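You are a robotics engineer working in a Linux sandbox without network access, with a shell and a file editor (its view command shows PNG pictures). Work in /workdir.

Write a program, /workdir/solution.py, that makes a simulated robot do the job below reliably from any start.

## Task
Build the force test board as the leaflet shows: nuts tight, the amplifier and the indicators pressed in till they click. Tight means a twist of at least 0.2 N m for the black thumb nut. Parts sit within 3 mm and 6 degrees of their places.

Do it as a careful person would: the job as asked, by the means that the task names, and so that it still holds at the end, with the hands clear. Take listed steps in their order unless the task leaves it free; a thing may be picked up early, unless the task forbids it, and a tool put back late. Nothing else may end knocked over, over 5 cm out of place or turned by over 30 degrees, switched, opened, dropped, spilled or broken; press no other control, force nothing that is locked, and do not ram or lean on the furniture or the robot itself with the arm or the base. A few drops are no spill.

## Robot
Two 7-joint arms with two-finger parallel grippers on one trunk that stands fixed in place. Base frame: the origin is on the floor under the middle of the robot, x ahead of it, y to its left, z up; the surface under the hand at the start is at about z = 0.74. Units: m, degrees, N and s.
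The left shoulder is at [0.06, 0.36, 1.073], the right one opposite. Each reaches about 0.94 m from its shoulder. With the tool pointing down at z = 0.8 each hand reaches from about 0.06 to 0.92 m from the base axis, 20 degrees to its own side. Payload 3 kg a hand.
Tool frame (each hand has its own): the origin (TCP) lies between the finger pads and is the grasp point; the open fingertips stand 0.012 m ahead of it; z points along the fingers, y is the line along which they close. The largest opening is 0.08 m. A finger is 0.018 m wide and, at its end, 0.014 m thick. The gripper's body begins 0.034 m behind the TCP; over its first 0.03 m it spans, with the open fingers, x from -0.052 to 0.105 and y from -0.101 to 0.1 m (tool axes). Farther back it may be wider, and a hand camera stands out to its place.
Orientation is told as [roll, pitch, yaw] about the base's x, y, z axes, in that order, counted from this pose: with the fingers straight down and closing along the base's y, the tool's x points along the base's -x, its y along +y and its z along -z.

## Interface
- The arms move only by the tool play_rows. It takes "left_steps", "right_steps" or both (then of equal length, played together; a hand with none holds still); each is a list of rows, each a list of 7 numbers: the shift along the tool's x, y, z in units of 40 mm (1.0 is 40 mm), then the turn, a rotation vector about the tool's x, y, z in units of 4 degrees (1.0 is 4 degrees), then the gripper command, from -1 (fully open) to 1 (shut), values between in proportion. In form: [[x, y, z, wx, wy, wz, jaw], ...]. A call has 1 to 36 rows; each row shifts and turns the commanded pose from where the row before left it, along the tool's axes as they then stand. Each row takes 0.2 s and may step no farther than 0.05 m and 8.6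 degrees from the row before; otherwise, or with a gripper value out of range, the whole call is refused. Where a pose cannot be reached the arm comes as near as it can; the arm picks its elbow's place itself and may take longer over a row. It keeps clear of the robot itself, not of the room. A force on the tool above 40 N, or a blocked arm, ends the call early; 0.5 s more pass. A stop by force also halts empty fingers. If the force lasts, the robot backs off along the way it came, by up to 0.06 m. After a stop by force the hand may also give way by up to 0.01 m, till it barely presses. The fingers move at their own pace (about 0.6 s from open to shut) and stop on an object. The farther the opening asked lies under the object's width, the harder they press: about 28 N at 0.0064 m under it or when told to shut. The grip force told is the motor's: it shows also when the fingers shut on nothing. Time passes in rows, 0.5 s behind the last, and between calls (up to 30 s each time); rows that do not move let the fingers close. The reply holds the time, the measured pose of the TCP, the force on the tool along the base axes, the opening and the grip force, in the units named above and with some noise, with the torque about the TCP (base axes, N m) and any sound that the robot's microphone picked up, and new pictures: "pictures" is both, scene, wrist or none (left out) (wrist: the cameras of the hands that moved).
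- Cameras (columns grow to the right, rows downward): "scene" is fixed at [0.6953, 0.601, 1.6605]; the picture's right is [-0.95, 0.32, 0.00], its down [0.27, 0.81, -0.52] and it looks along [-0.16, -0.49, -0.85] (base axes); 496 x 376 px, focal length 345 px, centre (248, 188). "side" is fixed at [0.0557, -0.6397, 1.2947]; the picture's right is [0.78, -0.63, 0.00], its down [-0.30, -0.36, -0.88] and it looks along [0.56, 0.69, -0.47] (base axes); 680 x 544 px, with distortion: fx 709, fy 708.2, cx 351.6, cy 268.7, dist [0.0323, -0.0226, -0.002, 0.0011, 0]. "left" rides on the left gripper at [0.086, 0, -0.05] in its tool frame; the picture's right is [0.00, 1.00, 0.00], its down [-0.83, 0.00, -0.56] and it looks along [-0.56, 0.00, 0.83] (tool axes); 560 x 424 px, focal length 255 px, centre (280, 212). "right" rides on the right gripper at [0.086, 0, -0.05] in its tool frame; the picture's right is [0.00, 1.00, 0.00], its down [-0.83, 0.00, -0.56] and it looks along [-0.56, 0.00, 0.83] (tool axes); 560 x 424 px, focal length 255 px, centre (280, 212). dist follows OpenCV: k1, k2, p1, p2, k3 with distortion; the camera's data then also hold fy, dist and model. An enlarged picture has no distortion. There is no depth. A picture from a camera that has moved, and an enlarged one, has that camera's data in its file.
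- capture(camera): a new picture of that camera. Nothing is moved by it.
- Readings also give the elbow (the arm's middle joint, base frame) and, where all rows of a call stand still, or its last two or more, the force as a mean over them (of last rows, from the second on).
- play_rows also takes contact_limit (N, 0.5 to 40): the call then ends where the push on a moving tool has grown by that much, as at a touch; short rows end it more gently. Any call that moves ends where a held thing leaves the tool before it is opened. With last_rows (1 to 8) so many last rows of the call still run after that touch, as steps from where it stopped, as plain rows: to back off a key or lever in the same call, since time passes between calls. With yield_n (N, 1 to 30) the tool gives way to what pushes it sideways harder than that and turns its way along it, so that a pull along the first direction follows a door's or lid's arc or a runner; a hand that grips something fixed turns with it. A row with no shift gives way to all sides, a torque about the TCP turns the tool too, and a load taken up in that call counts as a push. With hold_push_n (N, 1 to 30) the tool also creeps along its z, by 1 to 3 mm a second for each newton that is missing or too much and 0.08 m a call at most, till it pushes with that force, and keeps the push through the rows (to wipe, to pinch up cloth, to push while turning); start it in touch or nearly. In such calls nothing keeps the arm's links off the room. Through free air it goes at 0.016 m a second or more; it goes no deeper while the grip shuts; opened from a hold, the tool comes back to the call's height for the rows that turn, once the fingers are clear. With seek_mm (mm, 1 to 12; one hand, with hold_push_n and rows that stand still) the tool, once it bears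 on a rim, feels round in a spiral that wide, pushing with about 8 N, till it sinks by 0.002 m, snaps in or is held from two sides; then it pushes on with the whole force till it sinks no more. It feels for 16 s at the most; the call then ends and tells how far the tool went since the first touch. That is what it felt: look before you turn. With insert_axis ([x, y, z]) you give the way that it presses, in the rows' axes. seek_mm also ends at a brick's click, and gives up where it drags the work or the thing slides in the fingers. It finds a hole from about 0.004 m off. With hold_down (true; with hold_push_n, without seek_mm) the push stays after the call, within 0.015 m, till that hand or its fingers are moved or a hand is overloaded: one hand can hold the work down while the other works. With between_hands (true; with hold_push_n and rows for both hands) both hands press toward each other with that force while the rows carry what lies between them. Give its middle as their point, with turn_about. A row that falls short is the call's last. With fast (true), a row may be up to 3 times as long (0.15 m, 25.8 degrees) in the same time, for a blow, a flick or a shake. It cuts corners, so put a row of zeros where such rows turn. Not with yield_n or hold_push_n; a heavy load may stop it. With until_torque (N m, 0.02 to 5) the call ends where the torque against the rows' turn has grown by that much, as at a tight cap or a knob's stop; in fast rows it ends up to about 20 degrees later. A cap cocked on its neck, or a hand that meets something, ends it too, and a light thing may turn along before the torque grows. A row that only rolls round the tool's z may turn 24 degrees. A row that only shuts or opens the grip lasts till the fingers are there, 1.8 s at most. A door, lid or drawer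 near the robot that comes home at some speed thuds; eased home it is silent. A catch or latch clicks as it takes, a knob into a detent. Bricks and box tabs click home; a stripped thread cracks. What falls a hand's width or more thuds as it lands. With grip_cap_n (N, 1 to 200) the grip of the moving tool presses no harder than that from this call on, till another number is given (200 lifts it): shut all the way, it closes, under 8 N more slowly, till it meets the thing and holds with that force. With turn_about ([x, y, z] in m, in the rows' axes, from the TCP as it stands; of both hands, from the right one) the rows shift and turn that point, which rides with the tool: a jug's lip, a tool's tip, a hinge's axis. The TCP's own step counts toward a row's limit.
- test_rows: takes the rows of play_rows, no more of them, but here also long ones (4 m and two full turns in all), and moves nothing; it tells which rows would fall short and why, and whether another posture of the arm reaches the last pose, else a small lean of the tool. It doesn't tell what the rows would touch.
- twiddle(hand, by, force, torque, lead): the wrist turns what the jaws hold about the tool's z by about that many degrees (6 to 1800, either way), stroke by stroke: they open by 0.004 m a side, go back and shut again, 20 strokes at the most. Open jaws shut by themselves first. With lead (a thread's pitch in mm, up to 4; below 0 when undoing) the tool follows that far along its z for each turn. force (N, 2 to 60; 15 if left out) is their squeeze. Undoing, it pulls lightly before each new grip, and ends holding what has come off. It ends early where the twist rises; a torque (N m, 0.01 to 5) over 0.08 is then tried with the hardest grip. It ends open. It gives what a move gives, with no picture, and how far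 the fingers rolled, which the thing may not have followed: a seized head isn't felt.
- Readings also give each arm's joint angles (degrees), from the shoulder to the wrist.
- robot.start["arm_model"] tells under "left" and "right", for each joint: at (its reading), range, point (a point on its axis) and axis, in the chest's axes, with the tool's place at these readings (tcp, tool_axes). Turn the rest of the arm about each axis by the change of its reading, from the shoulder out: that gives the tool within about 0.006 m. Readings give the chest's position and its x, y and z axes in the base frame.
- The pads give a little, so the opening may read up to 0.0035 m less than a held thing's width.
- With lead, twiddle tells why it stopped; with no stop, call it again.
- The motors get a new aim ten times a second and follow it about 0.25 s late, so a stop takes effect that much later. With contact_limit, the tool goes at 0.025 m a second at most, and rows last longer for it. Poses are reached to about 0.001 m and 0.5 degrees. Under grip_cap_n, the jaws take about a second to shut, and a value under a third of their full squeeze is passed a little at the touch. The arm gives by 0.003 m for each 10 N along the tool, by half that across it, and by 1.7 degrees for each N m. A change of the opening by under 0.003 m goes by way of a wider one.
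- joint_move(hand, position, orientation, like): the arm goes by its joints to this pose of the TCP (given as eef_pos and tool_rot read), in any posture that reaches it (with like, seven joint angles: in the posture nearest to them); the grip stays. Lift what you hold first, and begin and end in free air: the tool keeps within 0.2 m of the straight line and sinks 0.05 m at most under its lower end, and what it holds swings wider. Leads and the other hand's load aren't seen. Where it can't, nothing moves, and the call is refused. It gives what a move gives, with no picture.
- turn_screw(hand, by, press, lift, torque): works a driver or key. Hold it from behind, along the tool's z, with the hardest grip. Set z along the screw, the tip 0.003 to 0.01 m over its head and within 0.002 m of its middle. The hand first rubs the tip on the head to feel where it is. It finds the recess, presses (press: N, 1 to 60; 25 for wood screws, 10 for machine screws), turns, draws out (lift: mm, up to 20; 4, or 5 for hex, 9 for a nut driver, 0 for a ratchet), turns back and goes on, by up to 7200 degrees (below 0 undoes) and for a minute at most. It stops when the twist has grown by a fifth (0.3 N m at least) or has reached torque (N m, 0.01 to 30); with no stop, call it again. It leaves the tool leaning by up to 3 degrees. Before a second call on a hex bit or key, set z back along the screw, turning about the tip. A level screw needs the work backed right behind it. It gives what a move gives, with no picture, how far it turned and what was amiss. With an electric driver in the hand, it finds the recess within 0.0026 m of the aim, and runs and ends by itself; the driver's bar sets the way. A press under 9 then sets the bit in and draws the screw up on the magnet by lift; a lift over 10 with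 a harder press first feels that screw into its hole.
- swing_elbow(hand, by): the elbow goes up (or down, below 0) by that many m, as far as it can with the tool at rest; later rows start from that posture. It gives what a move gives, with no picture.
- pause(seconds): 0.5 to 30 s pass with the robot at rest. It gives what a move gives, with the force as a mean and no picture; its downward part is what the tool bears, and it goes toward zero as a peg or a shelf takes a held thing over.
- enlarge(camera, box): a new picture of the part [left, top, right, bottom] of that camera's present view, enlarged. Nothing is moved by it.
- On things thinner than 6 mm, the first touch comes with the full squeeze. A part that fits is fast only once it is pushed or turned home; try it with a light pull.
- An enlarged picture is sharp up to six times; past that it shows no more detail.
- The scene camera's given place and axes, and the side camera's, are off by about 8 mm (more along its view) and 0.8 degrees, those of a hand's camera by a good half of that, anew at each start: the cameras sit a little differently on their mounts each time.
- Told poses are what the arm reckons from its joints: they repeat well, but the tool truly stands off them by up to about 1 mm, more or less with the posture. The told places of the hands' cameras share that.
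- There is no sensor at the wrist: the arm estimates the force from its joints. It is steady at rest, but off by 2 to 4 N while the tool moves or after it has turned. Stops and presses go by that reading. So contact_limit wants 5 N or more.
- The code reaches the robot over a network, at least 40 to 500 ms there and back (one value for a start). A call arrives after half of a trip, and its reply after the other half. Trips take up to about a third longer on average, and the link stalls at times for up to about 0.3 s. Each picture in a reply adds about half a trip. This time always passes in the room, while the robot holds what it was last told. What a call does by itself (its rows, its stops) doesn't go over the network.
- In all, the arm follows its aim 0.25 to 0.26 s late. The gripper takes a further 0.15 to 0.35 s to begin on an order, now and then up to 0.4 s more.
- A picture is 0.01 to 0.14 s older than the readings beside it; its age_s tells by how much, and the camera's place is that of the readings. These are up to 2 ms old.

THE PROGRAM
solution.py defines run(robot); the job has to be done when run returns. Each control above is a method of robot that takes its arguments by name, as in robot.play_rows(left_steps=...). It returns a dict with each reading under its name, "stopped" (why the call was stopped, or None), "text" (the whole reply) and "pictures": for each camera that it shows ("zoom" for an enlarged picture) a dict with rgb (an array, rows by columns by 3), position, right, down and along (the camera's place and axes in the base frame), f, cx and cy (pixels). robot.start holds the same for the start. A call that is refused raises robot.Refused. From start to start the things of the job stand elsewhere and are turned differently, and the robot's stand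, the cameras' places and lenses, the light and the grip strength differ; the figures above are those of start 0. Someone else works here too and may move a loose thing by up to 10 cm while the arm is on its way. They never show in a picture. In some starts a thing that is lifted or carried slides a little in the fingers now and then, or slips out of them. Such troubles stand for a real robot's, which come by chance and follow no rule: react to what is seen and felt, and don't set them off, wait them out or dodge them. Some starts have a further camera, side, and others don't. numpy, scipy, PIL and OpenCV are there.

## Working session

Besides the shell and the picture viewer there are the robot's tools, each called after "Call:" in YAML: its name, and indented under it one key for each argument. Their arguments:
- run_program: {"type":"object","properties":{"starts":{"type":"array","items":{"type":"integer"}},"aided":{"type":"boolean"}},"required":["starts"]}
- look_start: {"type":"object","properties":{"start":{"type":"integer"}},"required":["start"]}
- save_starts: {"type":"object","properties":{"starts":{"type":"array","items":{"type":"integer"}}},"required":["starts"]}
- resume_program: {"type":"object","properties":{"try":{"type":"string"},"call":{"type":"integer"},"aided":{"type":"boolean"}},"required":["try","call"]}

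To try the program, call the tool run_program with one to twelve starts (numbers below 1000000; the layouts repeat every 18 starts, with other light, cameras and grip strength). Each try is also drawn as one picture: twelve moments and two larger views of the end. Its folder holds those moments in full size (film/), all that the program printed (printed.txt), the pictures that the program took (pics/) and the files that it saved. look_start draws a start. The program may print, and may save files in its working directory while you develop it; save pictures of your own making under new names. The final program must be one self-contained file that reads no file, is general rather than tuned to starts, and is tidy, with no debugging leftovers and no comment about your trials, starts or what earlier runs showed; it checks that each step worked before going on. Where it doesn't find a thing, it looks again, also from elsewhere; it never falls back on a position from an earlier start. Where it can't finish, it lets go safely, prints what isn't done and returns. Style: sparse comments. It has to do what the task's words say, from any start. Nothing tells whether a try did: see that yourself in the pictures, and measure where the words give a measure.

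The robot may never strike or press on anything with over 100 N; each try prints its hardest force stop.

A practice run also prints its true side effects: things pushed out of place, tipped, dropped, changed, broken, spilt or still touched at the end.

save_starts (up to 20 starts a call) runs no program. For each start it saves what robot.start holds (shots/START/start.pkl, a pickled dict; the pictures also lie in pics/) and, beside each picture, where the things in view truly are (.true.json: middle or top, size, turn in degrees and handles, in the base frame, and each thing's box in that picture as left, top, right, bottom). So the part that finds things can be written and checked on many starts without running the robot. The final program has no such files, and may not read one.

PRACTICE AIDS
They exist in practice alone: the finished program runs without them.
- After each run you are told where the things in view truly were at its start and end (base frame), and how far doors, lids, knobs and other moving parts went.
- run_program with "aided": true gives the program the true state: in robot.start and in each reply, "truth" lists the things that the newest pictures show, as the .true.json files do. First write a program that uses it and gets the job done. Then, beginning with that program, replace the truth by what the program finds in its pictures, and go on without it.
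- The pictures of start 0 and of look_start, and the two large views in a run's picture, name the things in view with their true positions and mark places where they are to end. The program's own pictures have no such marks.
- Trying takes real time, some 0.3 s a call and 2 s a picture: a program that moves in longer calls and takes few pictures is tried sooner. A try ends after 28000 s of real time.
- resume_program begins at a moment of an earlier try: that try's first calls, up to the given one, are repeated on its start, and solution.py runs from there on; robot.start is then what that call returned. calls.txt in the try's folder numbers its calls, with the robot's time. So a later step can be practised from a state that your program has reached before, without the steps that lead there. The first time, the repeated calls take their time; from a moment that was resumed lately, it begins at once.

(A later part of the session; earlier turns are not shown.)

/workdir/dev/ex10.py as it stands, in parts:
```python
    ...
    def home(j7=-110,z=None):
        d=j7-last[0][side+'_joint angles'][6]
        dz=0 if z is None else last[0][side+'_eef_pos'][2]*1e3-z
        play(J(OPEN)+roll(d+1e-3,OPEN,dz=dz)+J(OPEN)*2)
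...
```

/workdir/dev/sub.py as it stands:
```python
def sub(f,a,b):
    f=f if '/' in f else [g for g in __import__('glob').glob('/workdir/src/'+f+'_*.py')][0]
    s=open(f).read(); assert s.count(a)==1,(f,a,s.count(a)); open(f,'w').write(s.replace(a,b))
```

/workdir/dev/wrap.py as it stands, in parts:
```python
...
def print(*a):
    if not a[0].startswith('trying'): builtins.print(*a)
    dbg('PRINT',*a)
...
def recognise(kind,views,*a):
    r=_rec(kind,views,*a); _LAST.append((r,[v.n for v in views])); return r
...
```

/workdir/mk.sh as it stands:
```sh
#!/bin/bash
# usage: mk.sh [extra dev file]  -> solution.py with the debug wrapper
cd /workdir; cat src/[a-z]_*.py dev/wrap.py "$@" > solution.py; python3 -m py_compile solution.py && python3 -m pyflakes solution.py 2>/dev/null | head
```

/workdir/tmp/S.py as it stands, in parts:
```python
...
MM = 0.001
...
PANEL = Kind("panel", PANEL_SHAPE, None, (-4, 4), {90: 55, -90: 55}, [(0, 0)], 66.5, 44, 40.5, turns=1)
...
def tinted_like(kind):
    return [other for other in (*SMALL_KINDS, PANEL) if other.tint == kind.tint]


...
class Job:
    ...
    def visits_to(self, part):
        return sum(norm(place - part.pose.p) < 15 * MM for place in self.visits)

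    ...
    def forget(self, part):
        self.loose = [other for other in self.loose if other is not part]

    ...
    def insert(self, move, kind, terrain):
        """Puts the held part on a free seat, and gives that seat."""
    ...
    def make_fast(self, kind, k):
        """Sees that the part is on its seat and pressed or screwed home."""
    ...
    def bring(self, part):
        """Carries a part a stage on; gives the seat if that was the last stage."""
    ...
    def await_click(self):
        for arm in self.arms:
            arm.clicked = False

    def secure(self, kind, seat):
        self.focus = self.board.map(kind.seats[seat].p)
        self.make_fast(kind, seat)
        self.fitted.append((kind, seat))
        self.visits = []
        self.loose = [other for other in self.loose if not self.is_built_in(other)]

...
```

```bash
cd /workdir && cat src/a_*.py src/c_*.py
```

```text
"""Builds the force test board: finds the parts with the hand cameras and fits them in the leaflet's order."""
import itertools
from collections import namedtuple
from contextlib import suppress
from functools import cached_property, lru_cache

import cv2
import numpy as np
from scipy import ndimage, sparse
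from scipy.optimize import least_squares
from scipy.spatial.transform import Rotation

MM = 0.001
EX, EY, UP = np.eye(3)
TOOL_DOWN = np.diag([-1.0, 1.0, -1.0])
FINGERTIP = 12 * MM
PICTURE_SIZE = np.array([560.0, 424.0])


class Trouble(Exception):
    """A step did not work out."""


# ---------------------------------------------------------------- geometry

def vec(*values):
    return np.array(values, float)


def norm(v):
    return np.linalg.norm(v, axis=-1)


def dot(a, b):
    return (a * b).sum(-1)


def unit(v):
    return v / np.maximum(norm(v), 1e-12)[..., None]


def square_to(v, axis):
    """The direction nearest to v that is square to the axis."""
    return unit(v - dot(v, axis)[..., None] * axis)


def rotation(rotvec):
    return cv2.Rodrigues(np.asarray(rotvec, float))[0]


def turn(axis, degrees):
    return rotation(np.asarray(axis) * np.radians(degrees))


def angle(a, b):
    return np.degrees(np.arccos(np.clip(dot(unit(a), unit(b)), -1, 1)))


def angle_apart(a, b):
    return np.degrees(np.arccos(np.clip(((a * b).sum((-2, -1)) - 1) / 2, -1, 1)))


def swing(a, b):
    """The shortest rotation vector that takes direction a to direction b."""
    axis = np.cross(a, b)
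    if norm(axis) < 1e-9:
        axis = np.cross(a, EX if abs(a[0]) < 0.9 else EY)
    return unit(axis) * np.radians(angle(a, b))


def spokes(count, shift=0.0):
    a = (np.arange(count) + shift) * 2 * np.pi / count
    return np.stack([np.cos(a), np.sin(a), 0 * a], 1)


def heading(v):
    return float(np.degrees(np.arctan2(v[1], v[0])))


def wrap(degrees, about=0.0):
    return (degrees - about + 180) % 360 - 180 + about


class Pose(namedtuple("Pose", "p R")):
    """A place and its axes, or an array of them."""

    @staticmethod
    def stack(poses):
        return Pose(np.array([q.p for q in poses]), np.array([q.R for q in poses]))

    def take(self, index):
        return Pose(self.p[index], self.R[index])

    def __matmul__(self, other):
        return Pose(self.p + (self.R @ other.p[..., None])[..., 0], self.R @ other.R)

    def inverse(self):
        return Pose(-(self.p[..., None, :] @ self.R)[..., 0, :], self.R.swapaxes(-1, -2))

    def map(self, points):
        return (self.p if self.p.ndim == 1 else self.p[..., None, :]) + np.asarray(points) @ self.R.swapaxes(-1, -2)

    def shifted(self, by):
        return Pose(self.p + by, self.R)

    def at_height(self, z):
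        return Pose(vec(self.p[0], self.p[1], z), self.R)

    @property
    def axis(self):
        return self.R[..., 2]


def at(x, y, z, R=np.eye(3)):
    return Pose(vec(x, y, z) * MM, R)


def tool_axes(yaw=0.0, pitch=0.0):
    return turn(UP, yaw) @ turn(EY, pitch) @ TOOL_DOWN


def lean_and_yaw(R):
    lean = swing(-UP, R[:, 2])
    return lean, heading(-(rotation(-lean) @ R)[:, 0])


# ---------------------------------------------------------------- pictures

CAMERA = Pose(vec(0.086, 0, -0.05), turn(EY, -34.19) @ turn(UP, 90))


def seat(mount):
    return CAMERA @ Pose(mount[:3], rotation(mount[3:]))


class View:
    """A hand camera's picture, taken with the tool at tcp; mount corrects its seat, and cast its colours."""

    def __init__(self, picture, tcp, mount, cast):
        self.cast = cast
        shrink = 0.5 if picture["f"] > 800 else 1.0
        self.rgb = cv2.resize(np.uint8(picture["rgb"]), None, fx=shrink, fy=shrink, interpolation=cv2.INTER_AREA)
        self.f = float(picture["f"]) * shrink
        self.centre = vec(picture["cx"], picture["cy"]) * shrink - 0.5
        u, _, vt = np.linalg.svd(np.array([picture[k] for k in ("right", "down", "along")], float).T)
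        self.tool = Pose(np.array(tcp, float), u @ vt @ CAMERA.R.T)
        self.hidden = np.zeros(self.rgb.shape[:2], bool)
        self.remount(mount)

    def remount(self, mount):
        self.eye = self.tool @ seat(mount)

    @cached_property
    def edges(self):
        return Edges(self.rgb)

    def project(self, points):
        local = (np.asarray(points) - self.eye.p) @ self.eye.R
        return self.centre + self.f * local[..., :2] / np.maximum(local[..., 2:], 1e-3)

    def rays(self, pixels):
        flat = (np.asarray(pixels, float) - self.centre) / self.f
        return unit(np.concatenate([flat, np.ones_like(flat[..., :1])], -1) @ self.eye.R.T)

    def on_level(self, pixels, z):
        rays = self.rays(pixels)
        return self.eye.p + rays * (z - self.eye.p[2]) / np.minimum(rays[..., 2:], -1e-3)

    def scale(self, point):
        """Pixels to the metre at that point."""
        return self.f / max(float((point - self.eye.p) @ self.eye.axis), 1e-3)

    def inside(self, pixels, margin=0.0):
        size = np.array(self.rgb.shape[1::-1]) - 1
        return np.all((pixels >= margin) & (pixels <= size - margin), axis=-1)


# ---------------------------------------------------------------- arms

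Posture = namedtuple("Posture", "stretch wrist limb roll bend spin")
LIMB = np.array(list(itertools.product(range(0, 141, 35), range(0, 81, 40)))) * MM
STROKE = 190
ROLLS = [at(0, 0, 0, turn(UP, degrees)) for degrees in np.linspace(0, STROKE, 9)]


class Arm:
    UPPER, FORE, FORE_SKEW, WRIST_OFFSET, HAND = 0.3266, 0.3928, np.radians(12.1), 0.088, 0.207

    def __init__(self, robot, side):
        self.robot, self.side = robot, side
        self.sign = 1 if side == "left" else -1
        chest = Pose(np.array(robot.start["chest position"], float), np.array(robot.start["chest axes"], float).T)
        self.shoulder = chest.map(robot.start["arm_model"][side]["point"][0])
        self.mount, self.cast = np.zeros(6), np.ones(3)
        self.focal = robot.start["pictures"][side]["f"]
        self.jaw, self.parked, self.clicked, self.pops, self.balks = -1.0, False, False, 0, []
        self.easy_joints = list(robot.start[side + "_joint angles"])
        self.read(robot.start)
        self.aim = self.pose
        self.rest = Pose(self.shoulder + vec(0.3, self.sign * 0.14, 0.03), TOOL_DOWN)

    def read(self, reply):
        self.reply = reply
        turned = Rotation.from_euler("xyz", reply[self.side + "_tool_rot"], degrees=True).as_matrix()
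        self.pose = Pose(np.array(reply[self.side + "_eef_pos"], float), turned @ TOOL_DOWN)
        self.width, self.squeeze = float(reply[self.side + "_width"]), float(reply[self.side + "_finger_force"])
        sounds = " ".join(line for line in reply.get("text", "").splitlines() if "heard:" in line)
        self.clicked |= "snap" in sounds
        self.pops += "pop" in sounds

    @property
    def holding(self):
        return self.jaw == 1 and self.width > 4 * MM

    def is_near(self, goal, slack=1.0):
        return norm(self.pose.p - goal.p) < 4 * MM * slack and angle_apart(self.pose.R, goal.R) < 3 * slack

    def azimuth(self, point):
        return heading(point - self.shoulder)

    def posture(self, pose):
        """How the arm stands at that tool pose, elbow up; limb holds points in the middle of its wrist and forearm."""
        z = pose.axis
        fore = unit((pose.p - self.shoulder) * vec(1, 1, 0)) - 0.3 * UP
        for _ in range(4):
            out = square_to(fore, z)
            wrist = pose.p - self.HAND * z - self.WRIST_OFFSET * out
            length, along = norm(wrist - self.shoulder), unit(wrist - self.shoulder)
            above = square_to(UP, along)
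            d = np.minimum(length, self.UPPER + self.FORE)[..., None]
            dip = np.arccos(np.clip((d * d + self.FORE ** 2 - self.UPPER ** 2) / (2 * d * self.FORE), -1, 1))
            fore = along * np.cos(dip + self.FORE_SKEW) - above * np.sin(dip + self.FORE_SKEW)
        spin = np.degrees(np.arctan2(dot(out, pose.R[..., 1]), -dot(out, pose.R[..., 0])))
        hinge = unit(np.cross(fore, z))
        limb = wrist[..., None, :] - LIMB @ np.stack([fore, self.sign * hinge], -2)
        return Posture(length / (self.UPPER + self.FORE), wrist, limb, angle(hinge, np.cross(above, along)),
                       angle(fore, z), wrap(-self.sign * spin, -45))

    def strain(self, pose, terrain, limit=1.0):
        """0 for a pose at ease, more where it has failed and toward the limits of arm and room, infinite past them."""
        q = self.posture(pose)
        apart = np.minimum(*(norm(place[..., :2] - self.rest.p[:2] * (1, -1)) for place in (pose.p, q.wrist)))
        near = np.stack([(q.stretch - 0.88) / 0.1, (0.45 - q.stretch) / 0.09, (q.roll - 60) / 40, (35 - q.bend) / 21,
                         (q.bend - 130) / 20, (np.abs(q.spin + 45) - 115) / 35, (0.35 - apart) / 0.08,
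                         (0.105 - terrain.above(q.limb, 18).min(-1)) / 0.03])
        failures = sum((norm(pose.p - balk.p) < 0.06) & (angle_apart(pose.R, balk.R) < 22) for balk in self.balks)
        return np.where(near.max(0) < limit, (np.maximum(near, 0) ** 2).sum(0) + 2.0 * failures, np.inf)

    def travel_time(self, pose):
        spin = np.abs(self.posture(pose).spin - self.posture(self.aim).spin)
        return np.maximum(norm(pose.p - self.aim.p) / 0.24, np.maximum(spin, angle_apart(pose.R, self.aim.R)) / 40)

    def between(self, a, b, step=0.048, turn_step=8.3):
        """Poses from a to b, turning the way that the last joint allows."""
        (lean_a, yaw_a), (lean_b, yaw_b) = lean_and_yaw(a.R), lean_and_yaw(b.R)
        expected = (self.azimuth(b.p) - self.azimuth(a.p)
                    + self.sign * (self.posture(b).spin - self.posture(a).spin))
        twist = wrap(yaw_b - yaw_a, expected)
        sweep = np.hypot(twist, np.degrees(norm(lean_b - lean_a)))
        count = int(max(1, np.ceil(norm(b.p - a.p) / step), np.ceil(sweep / turn_step)))
        while True:
            poses = [Pose(a.p + t * (b.p - a.p),
                          rotation(lean_a + t * (lean_b - lean_a)) @ tool_axes(yaw_a + t * twist))
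                     for t in np.linspace(0, 1, count + 1)]
            if all(angle_apart(u.R, v.R) < 8.5 for u, v in zip(poses, poses[1:])):
                return poses[1:]
            count += 1

    def play(self, poses, shut=0, **options):
        """Plays poses as rows, so many of them first with the fingers shut; False if the arm was stopped on the way."""
        for first in range(0, len(poses), 36):
            chunk, rows = poses[first:first + 36], []
            for k, (last, pose) in enumerate(zip([self.aim] + chunk, chunk), first):
                change = last.inverse() @ pose
                spin = Rotation.from_matrix(change.R).as_rotvec(degrees=True)
                rows.append([float(v) for v in (*change.p / 0.04, *spin / 4, 1 if k < shut else self.jaw)])
            self.read(self.robot.play_rows(**{self.side + "_steps": rows}, **options))
            self.arrived(chunk[-1])
            if self.reply["stopped"]:
                return False
        return True

    def arrived(self, goal):
        """Keeps track of the commanded pose, which the arm follows only to within its dead band."""
        slip = self.pose.p - goal.p
        twist = Rotation.from_matrix(self.pose.R @ goal.R.T).as_rotvec()
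        if self.reply["stopped"] or norm(slip) > 2 * MM or norm(twist) > np.radians(1.2):
            self.aim = self.pose
        else:
            self.aim = Pose(goal.p + 0.2 * slip, rotation(0.2 * twist) @ goal.R)

    def move(self, *goals, step=0.048, **options):
        poses, last = [], self.aim
        for goal in goals:
            if norm(goal.p - last.p) > 1e-5 or angle_apart(goal.R, last.R) > 0.01:
                poses += self.between(last, goal, step) + [goal]
            last = goal
        return self.play(poses + [last], **options)

    def hold(self, rows=1, **options):
        self.play([self.aim] * rows, **options)

    def set_opening(self, width):
        self.jaw = float(np.clip(1 - width / 0.04, -1, 1))

    def grip(self, width):
        self.set_opening(width)
        self.hold()

    def push(self, force, **options):
        down = [float(v) for v in -self.aim.R[2]]
        self.hold(4, hold_push_n=force, insert_axis=down, **options)
        self.aim = self.pose

    def rub(self, force, reach):
        """Rubs to and fro in three directions while the upright tool pushes down."""
        steps = (0.5, 1, 0.5, 0, -0.5, -1, -0.5, 0)
        self.play([self.aim.shifted(t * reach * way) for way in spokes(3) for t in steps], hold_push_n=force)
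        self.aim = self.pose

    def stroke(self, base, high, low):
        """Shuts the fingers, rolls clockwise while sinking between those heights over base, opens and rolls back."""
        forth = [(base @ roll).shifted(height * UP) for roll, height in zip(ROLLS, np.linspace(high, low, len(ROLLS)))]
        back = [Pose(forth[-1].p, pose.R) for pose in forth[::-1]]
        return self.play(forth + back + back[-1:] * 2, shut=len(forth))

    def unwind(self):
        """Takes the arm up and aside, and there into the posture that it had at the start."""
        self.move(self.aim.at_height(self.rest.p[2]), Pose(self.rest.p, self.aim.R))
        if norm(self.pose.p - self.rest.p) < 0.1:
            self.read(self.robot.joint_move(hand=self.side, position=self.rest.p.tolist(), orientation=[0.0] * 3,
                                            like=self.easy_joints))
            self.aim = self.pose

    def view(self, picture):
        return View(picture, self.pose.p, self.mount, self.cast)

    def look(self):
        return self.view(self.robot.capture(camera=self.side)["pictures"][self.side])

    def zoom(self, points, margin):
        """An enlarged picture that holds these points with that margin (m) round them."""
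        eye = self.pose @ seat(self.mount)
        local = eye.inverse().map(np.reshape(points, (-1, 3)))
        depth = np.maximum(local[:, 2:], 0.02)
        pixels = PICTURE_SIZE / 2 + self.focal * local[:, :2] / depth
        pad = self.focal * margin * np.hypot(1, local[:, :2] / depth) / depth
        low, high = (pixels - pad).min(0), (pixels + pad).max(0)
        size = PICTURE_SIZE * np.clip(((high - low) / PICTURE_SIZE).max(), 1 / 6, 1)
        corner = np.clip((low + high - size) / 2, 0, PICTURE_SIZE - size)
        box = [float(v) for v in (*corner, *(corner + size))]
        return self.view(self.robot.enlarge(camera=self.side, box=box)["pictures"]["zoom"])


# ---------------------------------------------------------------- fitting shapes to the edges in pictures

class Edges:
    """The sharp edges of a picture, looked up by place and direction."""
    BINS = 8

    def __init__(self, rgb):
        r, g, b = cv2.split(np.log(rgb.astype(np.float32) + 40))
        xx = xy = yy = 0
        for channel, blur in (((r + g + b) / 3, 1.0), (0.8 * (r - g), 1.4), (0.6 * (b - (r + g) / 2), 1.4)):
            channel = cv2.GaussianBlur(channel, (0, 0), blur)
            gx, gy = (cv2.Scharr(channel, cv2.CV_32F, *d, scale=1 / 32) for d in ((1, 0), (0, 1)))
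            xx, xy, yy = xx + gx * gx, xy + gx * gy, yy + gy * gy
        size = np.sqrt((xx + yy) / 2 + np.hypot((xx - yy) / 2, xy))
        way = 0.5 * np.arctan2(2 * xy, xx - yy)
        floor = max(2.0 * float(np.median(size)), 0.006)
        size = np.maximum(size - 0.7 * cv2.GaussianBlur(size, (0, 0), 3), 0)
        gx, gy = (np.int16(np.minimum(size / floor, 300) * 100 * f(way)) for f in (np.cos, np.sin))
        found = cv2.Canny(gx, gy, 100, 180, L2gradient=True)
        _, labels, stats, _ = cv2.connectedComponentsWithStats(found)
        rows, columns = np.nonzero((found > 0) & (stats[:, cv2.CC_STAT_AREA] >= 8)[labels])
        way, peak = way[rows, columns], size[rows, columns]
        self.pixels = np.zeros((len(rows) + 1, 2))
        self.strength = np.append(np.minimum(1, peak / (2.5 * floor)), 0)
        if len(rows):
            pixels, across = np.stack([columns, rows], 1), np.stack([np.cos(way), np.sin(way)], 1)
            low, high = (ndimage.map_coordinates(size, (pixels + s * across).T[::-1], order=1) for s in (-1, 1))
            offset = np.clip(0.5 * (high - low) / np.maximum(2 * peak - low - high, 1e-6), -0.7, 0.7)
            self.pixels[:-1] = pixels + offset[:, None] * across
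        self.nearest = np.full((self.BINS, *size.shape), len(rows), np.min_scalar_type(len(rows)))
        for k in range(self.BINS):
            chosen = np.flatnonzero(np.cos(2 * (way - k * np.pi / self.BINS)) > 0.7)
            if len(chosen):
                blank = np.ones(size.shape, np.uint8)
                blank[rows[chosen], columns[chosen]] = 0
                _, label = cv2.distanceTransformWithLabels(blank, cv2.DIST_L2, 5, labelType=cv2.DIST_LABEL_PIXEL)
                self.nearest[k] = chosen[label - 1]

    def match(self, pixels, across):
        k = np.rint(np.arctan2(across[:, 1], across[:, 0]) * self.BINS / np.pi).astype(int) % self.BINS
        index = self.nearest[k, np.rint(pixels[:, 1]).astype(int), np.rint(pixels[:, 0]).astype(int)]
        return self.pixels[index], self.strength[index]


Matches = namedtuple("Matches", "which piece lever normal seen miss gap weight strength")


def matches(shape, view, p, R):
    """For each visible piece of the shape at each of the poses, the nearest like edge in the picture."""
    which, piece = shape.visible(np.einsum("nji,nj->ni", R, view.eye.p - p))
    to_eye = (view.eye.R.T @ R)[which]
    lever = np.einsum("nij,nj->ni", to_eye, shape.points[piece])
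    point = lever + ((p - view.eye.p) @ view.eye.R)[which]
    pixels = view.centre + view.f * point[:, :2] / np.maximum(point[:, 2:], 1e-3)
    keep = view.inside(pixels, 2)
    keep[keep] = ~view.hidden[tuple(pixels[keep].astype(int).T[::-1])]
    which, piece, to_eye, lever, point, pixels = (a[keep] for a in (which, piece, to_eye, lever, point, pixels))
    smooth, sight = shape.smooth[piece], unit(point)
    way = np.einsum("nij,nj->ni", to_eye, (shape.along + shape.bulge)[piece])
    normal = np.where(smooth[:, None], way - sight * (way * sight).sum(1, keepdims=True), np.cross(sight, way))
    weight = norm(normal)
    normal = unit(normal)
    seen, strength = view.edges.match(pixels, normal)
    gap = (seen - pixels) * point[:, 2:] / view.f
    return Matches(which, piece, lever, normal, seen, (gap * normal[:, :2]).sum(1),
                   np.maximum(np.hypot(*gap.T) - 0.7 * point[:, 2] / view.f, 0), weight, strength)


def stiffness(shift, spin, frame=np.eye(3)):
    """How firmly a fit keeps to its first pose, from the leeway (mm, degrees) along the frame's axes."""
    leeway = np.concatenate([np.broadcast_to(shift, 3) * MM, np.radians(np.broadcast_to(spin, 3))])
    axes = np.kron(np.eye(2), frame)
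    return axes @ np.diag(leeway ** -2.0) @ axes.T


Fit = namedtuple("Fit", "pose score support")


def fit(shape, views, poses, firm, reach=5.0, fine=0.35):
    """Pulls each first pose onto the edges that lie within reach (mm); gives the best fits first."""
    p, R = Pose.stack(poses)
    first_p, first_R = p, R
    widths = np.concatenate([np.geomspace(reach, fine, 9), [fine] * 4]) * MM
    for step, width in enumerate(widths):
        count = len(p)
        normal, pull = np.zeros((count, 6, 6)), np.zeros((count, 6))
        support, total = np.zeros(count), np.full(count, 3.0)
        for view in views:
            m = matches(shape, view, p, R)
            weight = m.weight * m.strength / (1 + (m.gap / width) ** 2) ** 2
            rows = np.hstack([m.normal @ view.eye.R.T, np.cross(m.lever, m.normal) @ view.eye.R.T])
            gather = sparse.csr_matrix((weight, (m.which, np.arange(len(weight)))), (count, len(weight)))
            normal += (gather @ (rows[:, :, None] * rows[:, None]).reshape(-1, 36)).reshape(-1, 6, 6)
            pull += gather @ (rows * m.miss[:, None])
            support += np.bincount(m.which, weight, count)
            total += np.bincount(m.which, m.weight, count)
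        strayed = np.hstack([p - first_p, Rotation.from_matrix(R @ first_R.transpose(0, 2, 1)).as_rotvec()])
        score = support / total
        if step == len(widths) - 1:
            return [Fit(Pose(p[k], R[k]), float(score[k]), float(support[k])) for k in np.argsort(-score)]
        noise = (2 * width) ** 2
        change = np.linalg.solve(normal / noise + firm + stiffness(width / MM * 2, 20),
                                 (pull / noise - strayed @ firm)[..., None])[..., 0]
        p, R = p + change[:, :3], Rotation.from_rotvec(change[:, 3:]).as_matrix() @ R
        if step >= 2:
            keep = np.argsort(-score)[:max(12, int(0.62 * count))]
            p, R, first_p, first_R = p[keep], R[keep], first_p[keep], first_R[keep]


# ---------------------------------------------------------------- finding the panel, truing a camera

def find_panel(view, top):
    """The panel, known by its pattern of seven holes, if it lies flat with its top near that height."""
    grey = cv2.GaussianBlur(np.log(view.rgb.mean(2, dtype=np.float32) + 20), (0, 0), 0.8)
    disc = cv2.getStructuringElement(cv2.MORPH_ELLIPSE, (19, 19))
    dark = cv2.morphologyEx(grey, cv2.MORPH_BLACKHAT, disc)
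    _, _, stats, centres = cv2.connectedComponentsWithStats(np.uint8(dark > 0.35))
    spots = view.on_level(centres[1:], top)
    sizes = np.sqrt(stats[1:, cv2.CC_STAT_AREA]) / [view.scale(spot) for spot in spots]
    spots = spots[(sizes > 3 * MM) & (sizes < 12 * MM)]
    pattern = np.array([(*hole, 0) for hole in STUDS + LAMP_HOLES]) * MM
    span = norm(pattern[1] - pattern[0])
    best = None
    for a, b in itertools.permutations(spots, 2):
        if abs(norm(b - a) / span - 1) < 0.06:
            pose = Pose((a + b) / 2, turn(UP, heading(b - a) - 90))
            misses = norm(pose.map(pattern * norm(b - a) / span)[:, None] - spots).min(1)
            if misses.max() < 3.5 * MM and (best is None or misses.sum() < best[0]):
                best = misses.sum(), pose.shifted((pose.p - view.eye.p) * (span / norm(b - a) - 1) - 4 * MM * UP)


def edge_pairs(shape, view, pose, spread):
    """The shape's points and the edge pixels that they fall on, if the view shows it near that pose."""
    tries = [pose.shifted(spread * MM * way) for way in (*spokes(6), UP, -UP, 0 * UP)]
    best = fit(shape, [view], tries, stiffness(3 * spread, spread / 3), reach=spread, fine=0.5)[0]
    m = matches(shape, view, best.pose.p[None], best.pose.R[None])
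    good = (m.gap < 0.8 * MM) & (m.strength > 0)
    if best.score < 0.5 or good.sum() < 40:
        return []
    return [(view, shape.points[m.piece[good]], m.seen[good], unit(m.normal[good, :2]))]


def calibrate(views, panel, own_view):
    """The camera's true seat on the hand and the panel's pose, from views of the panel and of the open fingers."""
    def panel_at(x):
        return Pose(panel.p + x[6:9], rotation(x[9] * UP) @ panel.R)

    def misses(x):
        rows = [0.1 * x[:6] / vec(*[5 * MM] * 3, *[0.01] * 3)]
        for view, points, seen, across in pairs:
            view.remount(x[:6])
            pose, trust = (view.tool, 4.0) if view is own_view else (panel_at(x), 1.0)
            rows.append(trust * ((view.project(pose.map(points)) - seen) * across).sum(1) / view.scale(pose.p) / MM)
        return np.concatenate(rows)

    pairs = [pair for view in views for pair in edge_pairs(PANEL_SHAPE, view, panel, 6)]
    if len(pairs) < 3:
        raise Trouble("the panel shows in too few views")
    x = least_squares(misses, np.zeros(10), loss="soft_l1", f_scale=0.5, x_scale=MM).x
    own_view.remount(x[:6])
    pairs += edge_pairs(OPEN_PADS_SHAPE, own_view, own_view.tool, 2)
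    x = least_squares(misses, x, loss="soft_l1", f_scale=0.5, x_scale=MM).x
    if np.percentile(np.abs(misses(x)), 85) > 1.8:
        raise Trouble("the views of the panel don't agree")
    return x[:6], panel_at(x)
```

```bash
cd /workdir && cat > tmp/ed10.py <<'EOF'
import sys; sys.path.insert(0,'dev')
from sub import sub
sub('g','''        """What lies there and how, from close by."""
        if part.kind is PANEL:''','''        """What lies there and how, from close by."""
        def recognised(near):
            return [recognise(kind, views, near, ground) for kind in tinted_like(part.kind)]

        if part.kind is PANEL:''')
sub('g','''        found = max((recognise(kind, views, part.pose, ground) for kind in tinted_like(part.kind)),
                    key=lambda part: part.score)
''','''        found = max(recognised(part.pose), key=lambda part: part.score)
        if 0.2 < found.score < 0.65:
            found = max(found, *recognised(found.pose), key=lambda part: part.score)
''')
sub('g','''    def make_fast(self, kind, k):
        """Sees that the part is on its seat and pressed or screwed home."""''','''    def make_fast(self, kind, k, known_upright):
        """Sees that the part is on its seat and pressed or screwed home."""''')
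sub('g','''            elif height < 2 * MM and efforts > 1:
                print(''','''            elif height < 2 * MM and efforts > 1:
                if not known_upright:
                    break
                print(''')
sub('g','''        if seat is None:
            seat = self.bring(part)
        if seat is not None:
            self.forget(part)
            self.secure(kind, seat)
''','''        found_on_seat = seat is not None
        if not found_on_seat:
            seat = self.bring(part)
        if seat is not None:
            self.forget(part)
            self.secure(kind, seat, found_on_seat)
''')
sub('g','''    def secure(self, kind, seat):''','''    def secure(self, kind, seat, known_upright):''')
sub('g','''        self.make_fast(kind, seat)
''','''        self.make_fast(kind, seat, known_upright)
''')
sub('g','''            self.await_click()
            self.secure(kind, seat)
''','''            self.await_click()
            self.secure(kind, seat, True)
''')
sub('g','1 + min(self.visits_to(part), 3))','1 + min(self.visits_to(part), 4))')
sub('g','range(11 + 6 * sum(','range(16 + 8 * sum(')
EOF
python3 tmp/ed10.py && sed -i 's/_wrap(.make_fast.,after=lambda J,n,r,e,kind,k:/_wrap("make_fast",after=lambda J,n,r,e,kind,k,*a:/' dev/wrap.py && grep -n "make_fast" dev/wrap.py && ./mk.sh && awk 'length>120' src/*.py; cat dev/only4.py; cat tmp/cl2.py | head -80
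```

```text
91:_wrap("make_fast",after=lambda J,n,r,e,kind,k,*a:dbg('DONE' if not e else 'NOT FAST',kind,k,e or ''))

class _Proxy:
    def __init__(s,r,start): s._r=r; s.start=start
    def __getattr__(s,k): return getattr(s._r,k)
def _run(robot):
    d='/workdir/runs/025_start73/'; W=pickle.load(open(d+'W.pkl','rb')); D=pickle.load(open(d+'D.pkl','rb'))
    st=pickle.load(open('/workdir/shots/1/start.pkl','rb')); now=robot.pause(seconds=0.5)
    st={**st,**{k:v for k,v in now.items() if k not in ('pictures','text')}}
    st['pictures']={s:robot.capture(camera=s)['pictures'][s] for s in ('left','right')}
    job=Job(_Proxy(robot,st)); tray=Pose(*W['tray']); job.leaflet=Pose(*W['leaflet'])
    job.lay_out(tray); job.room=Terrain(W['room'][0],np.float32(W['room'][1])/1e4)
    for arm in job.arms:
        v=[v for v in D['views'] if v['side']==arm.side][-1]; arm.mount,arm.cast=v['mount'],v['cast']
    job.arms[0].parked=True
    KD={k.name:k for k in (*SMALL_KINDS,PANEL)}
    job.loose=[Part(KD[n],Pose(*p),s) for n,p,s in W['loose'] if n!='amplifier' and norm(p[0][:2]-tray.p[:2]-vec(-.054,-.445))>.02]
    job.loose+=[Part(AMPLIFIER,Pose(tray.p+vec(-3,-475,-7.7)*MM,turn(UP,132)),.8),Part(RED_LAMP,Pose(tray.p+vec(-159,-120,-13.3)*MM,turn(EX,90)),.9)]
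    job.complete(STEPS[:1]); print('done'); job.withdraw()
import sys; sys.path.insert(0,'/workdir/tmp')
from cl1 import *
from multiprocessing import Pool
def job_of(name):
    R=Run(name); W=pickle.load(open(R.dir+'/W.pkl','rb')); tray=Pose(*W['tray'])
    rb=types.SimpleNamespace(start=pickle.load(open('/workdir/shots/%d/start.pkl'%(R.start%18),'rb')),Refused=KeyError)
    J=Job(rb); J.leaflet=Pose(*W['leaflet']); J.lay_out(tray,[J.leaflet],580,find_clutter(survey_views(R),tray)); J.W=W; J.R=R
    return J
def cell(a):
    K,x,y,yaw=a
    K={k.name:k for k in SMALL_KINDS}[K]; pose=J.bare.rest(K.shape,Pose(J.tray.p+vec(x,y,0)*MM,turn(UP,yaw))); part=Part(K,pose,.9)
    d=J.hollow.clutter.distance(part.points).min()
    if d<2*MM: return '  ## '
    J.loose=[part]; T=J.terrain(without=part); H=J.terrain(without=part,hollow=True)
    try: vs=viewpoints(J.arms[1],J.terrain(),J.terrain(hollow=True),pose.p[None],.19,2); e=[(v@CAMERA).p-pose.p for v in vs]; v='' if angle(*e)>18 else '~'
    except Trouble: v='!'
    goals=[(J.board@q).shifted(K.entry*UP) for q in K.seats]
    if y>-475 or x<-70 or x>130:
        if plan_move(J.arms,T,J.tray,part,goals): return '%5s'%('ok'+v)
    m=plan_shift(J.arms,T,H,J.tray,part,4)
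    if m:
        tool=m.source@m.hold; P=Pose.stack([tool.shifted(b) for b in (0*UP,m.lift,m.lift+m.slide/2)])
        return '%5s'%('%d%s%s'%(1e3*H.clutter.distance(P.map(BODY_POINTS)).min(),'abcdefghi'[round(norm(m.slide)*50)],v))
    return '%5s'%('X%d'%(d*1e3)+v)
if __name__=='__main__':
    J=job_of(sys.argv[1]); xs=range(-85,116,20)
    for K in sys.argv[2:]:
        print(K); print('     '+''.join('%5d'%x for x in xs)); t=time.time()
        with Pool(2) as P:
            for y in (-440,-455,-470,-485,-500,-520,-540):
                print(y,''.join(P.map(cell,[(K,x,y,40) for x in xs],1)),flush=True)
        print(time.time()-t)
```

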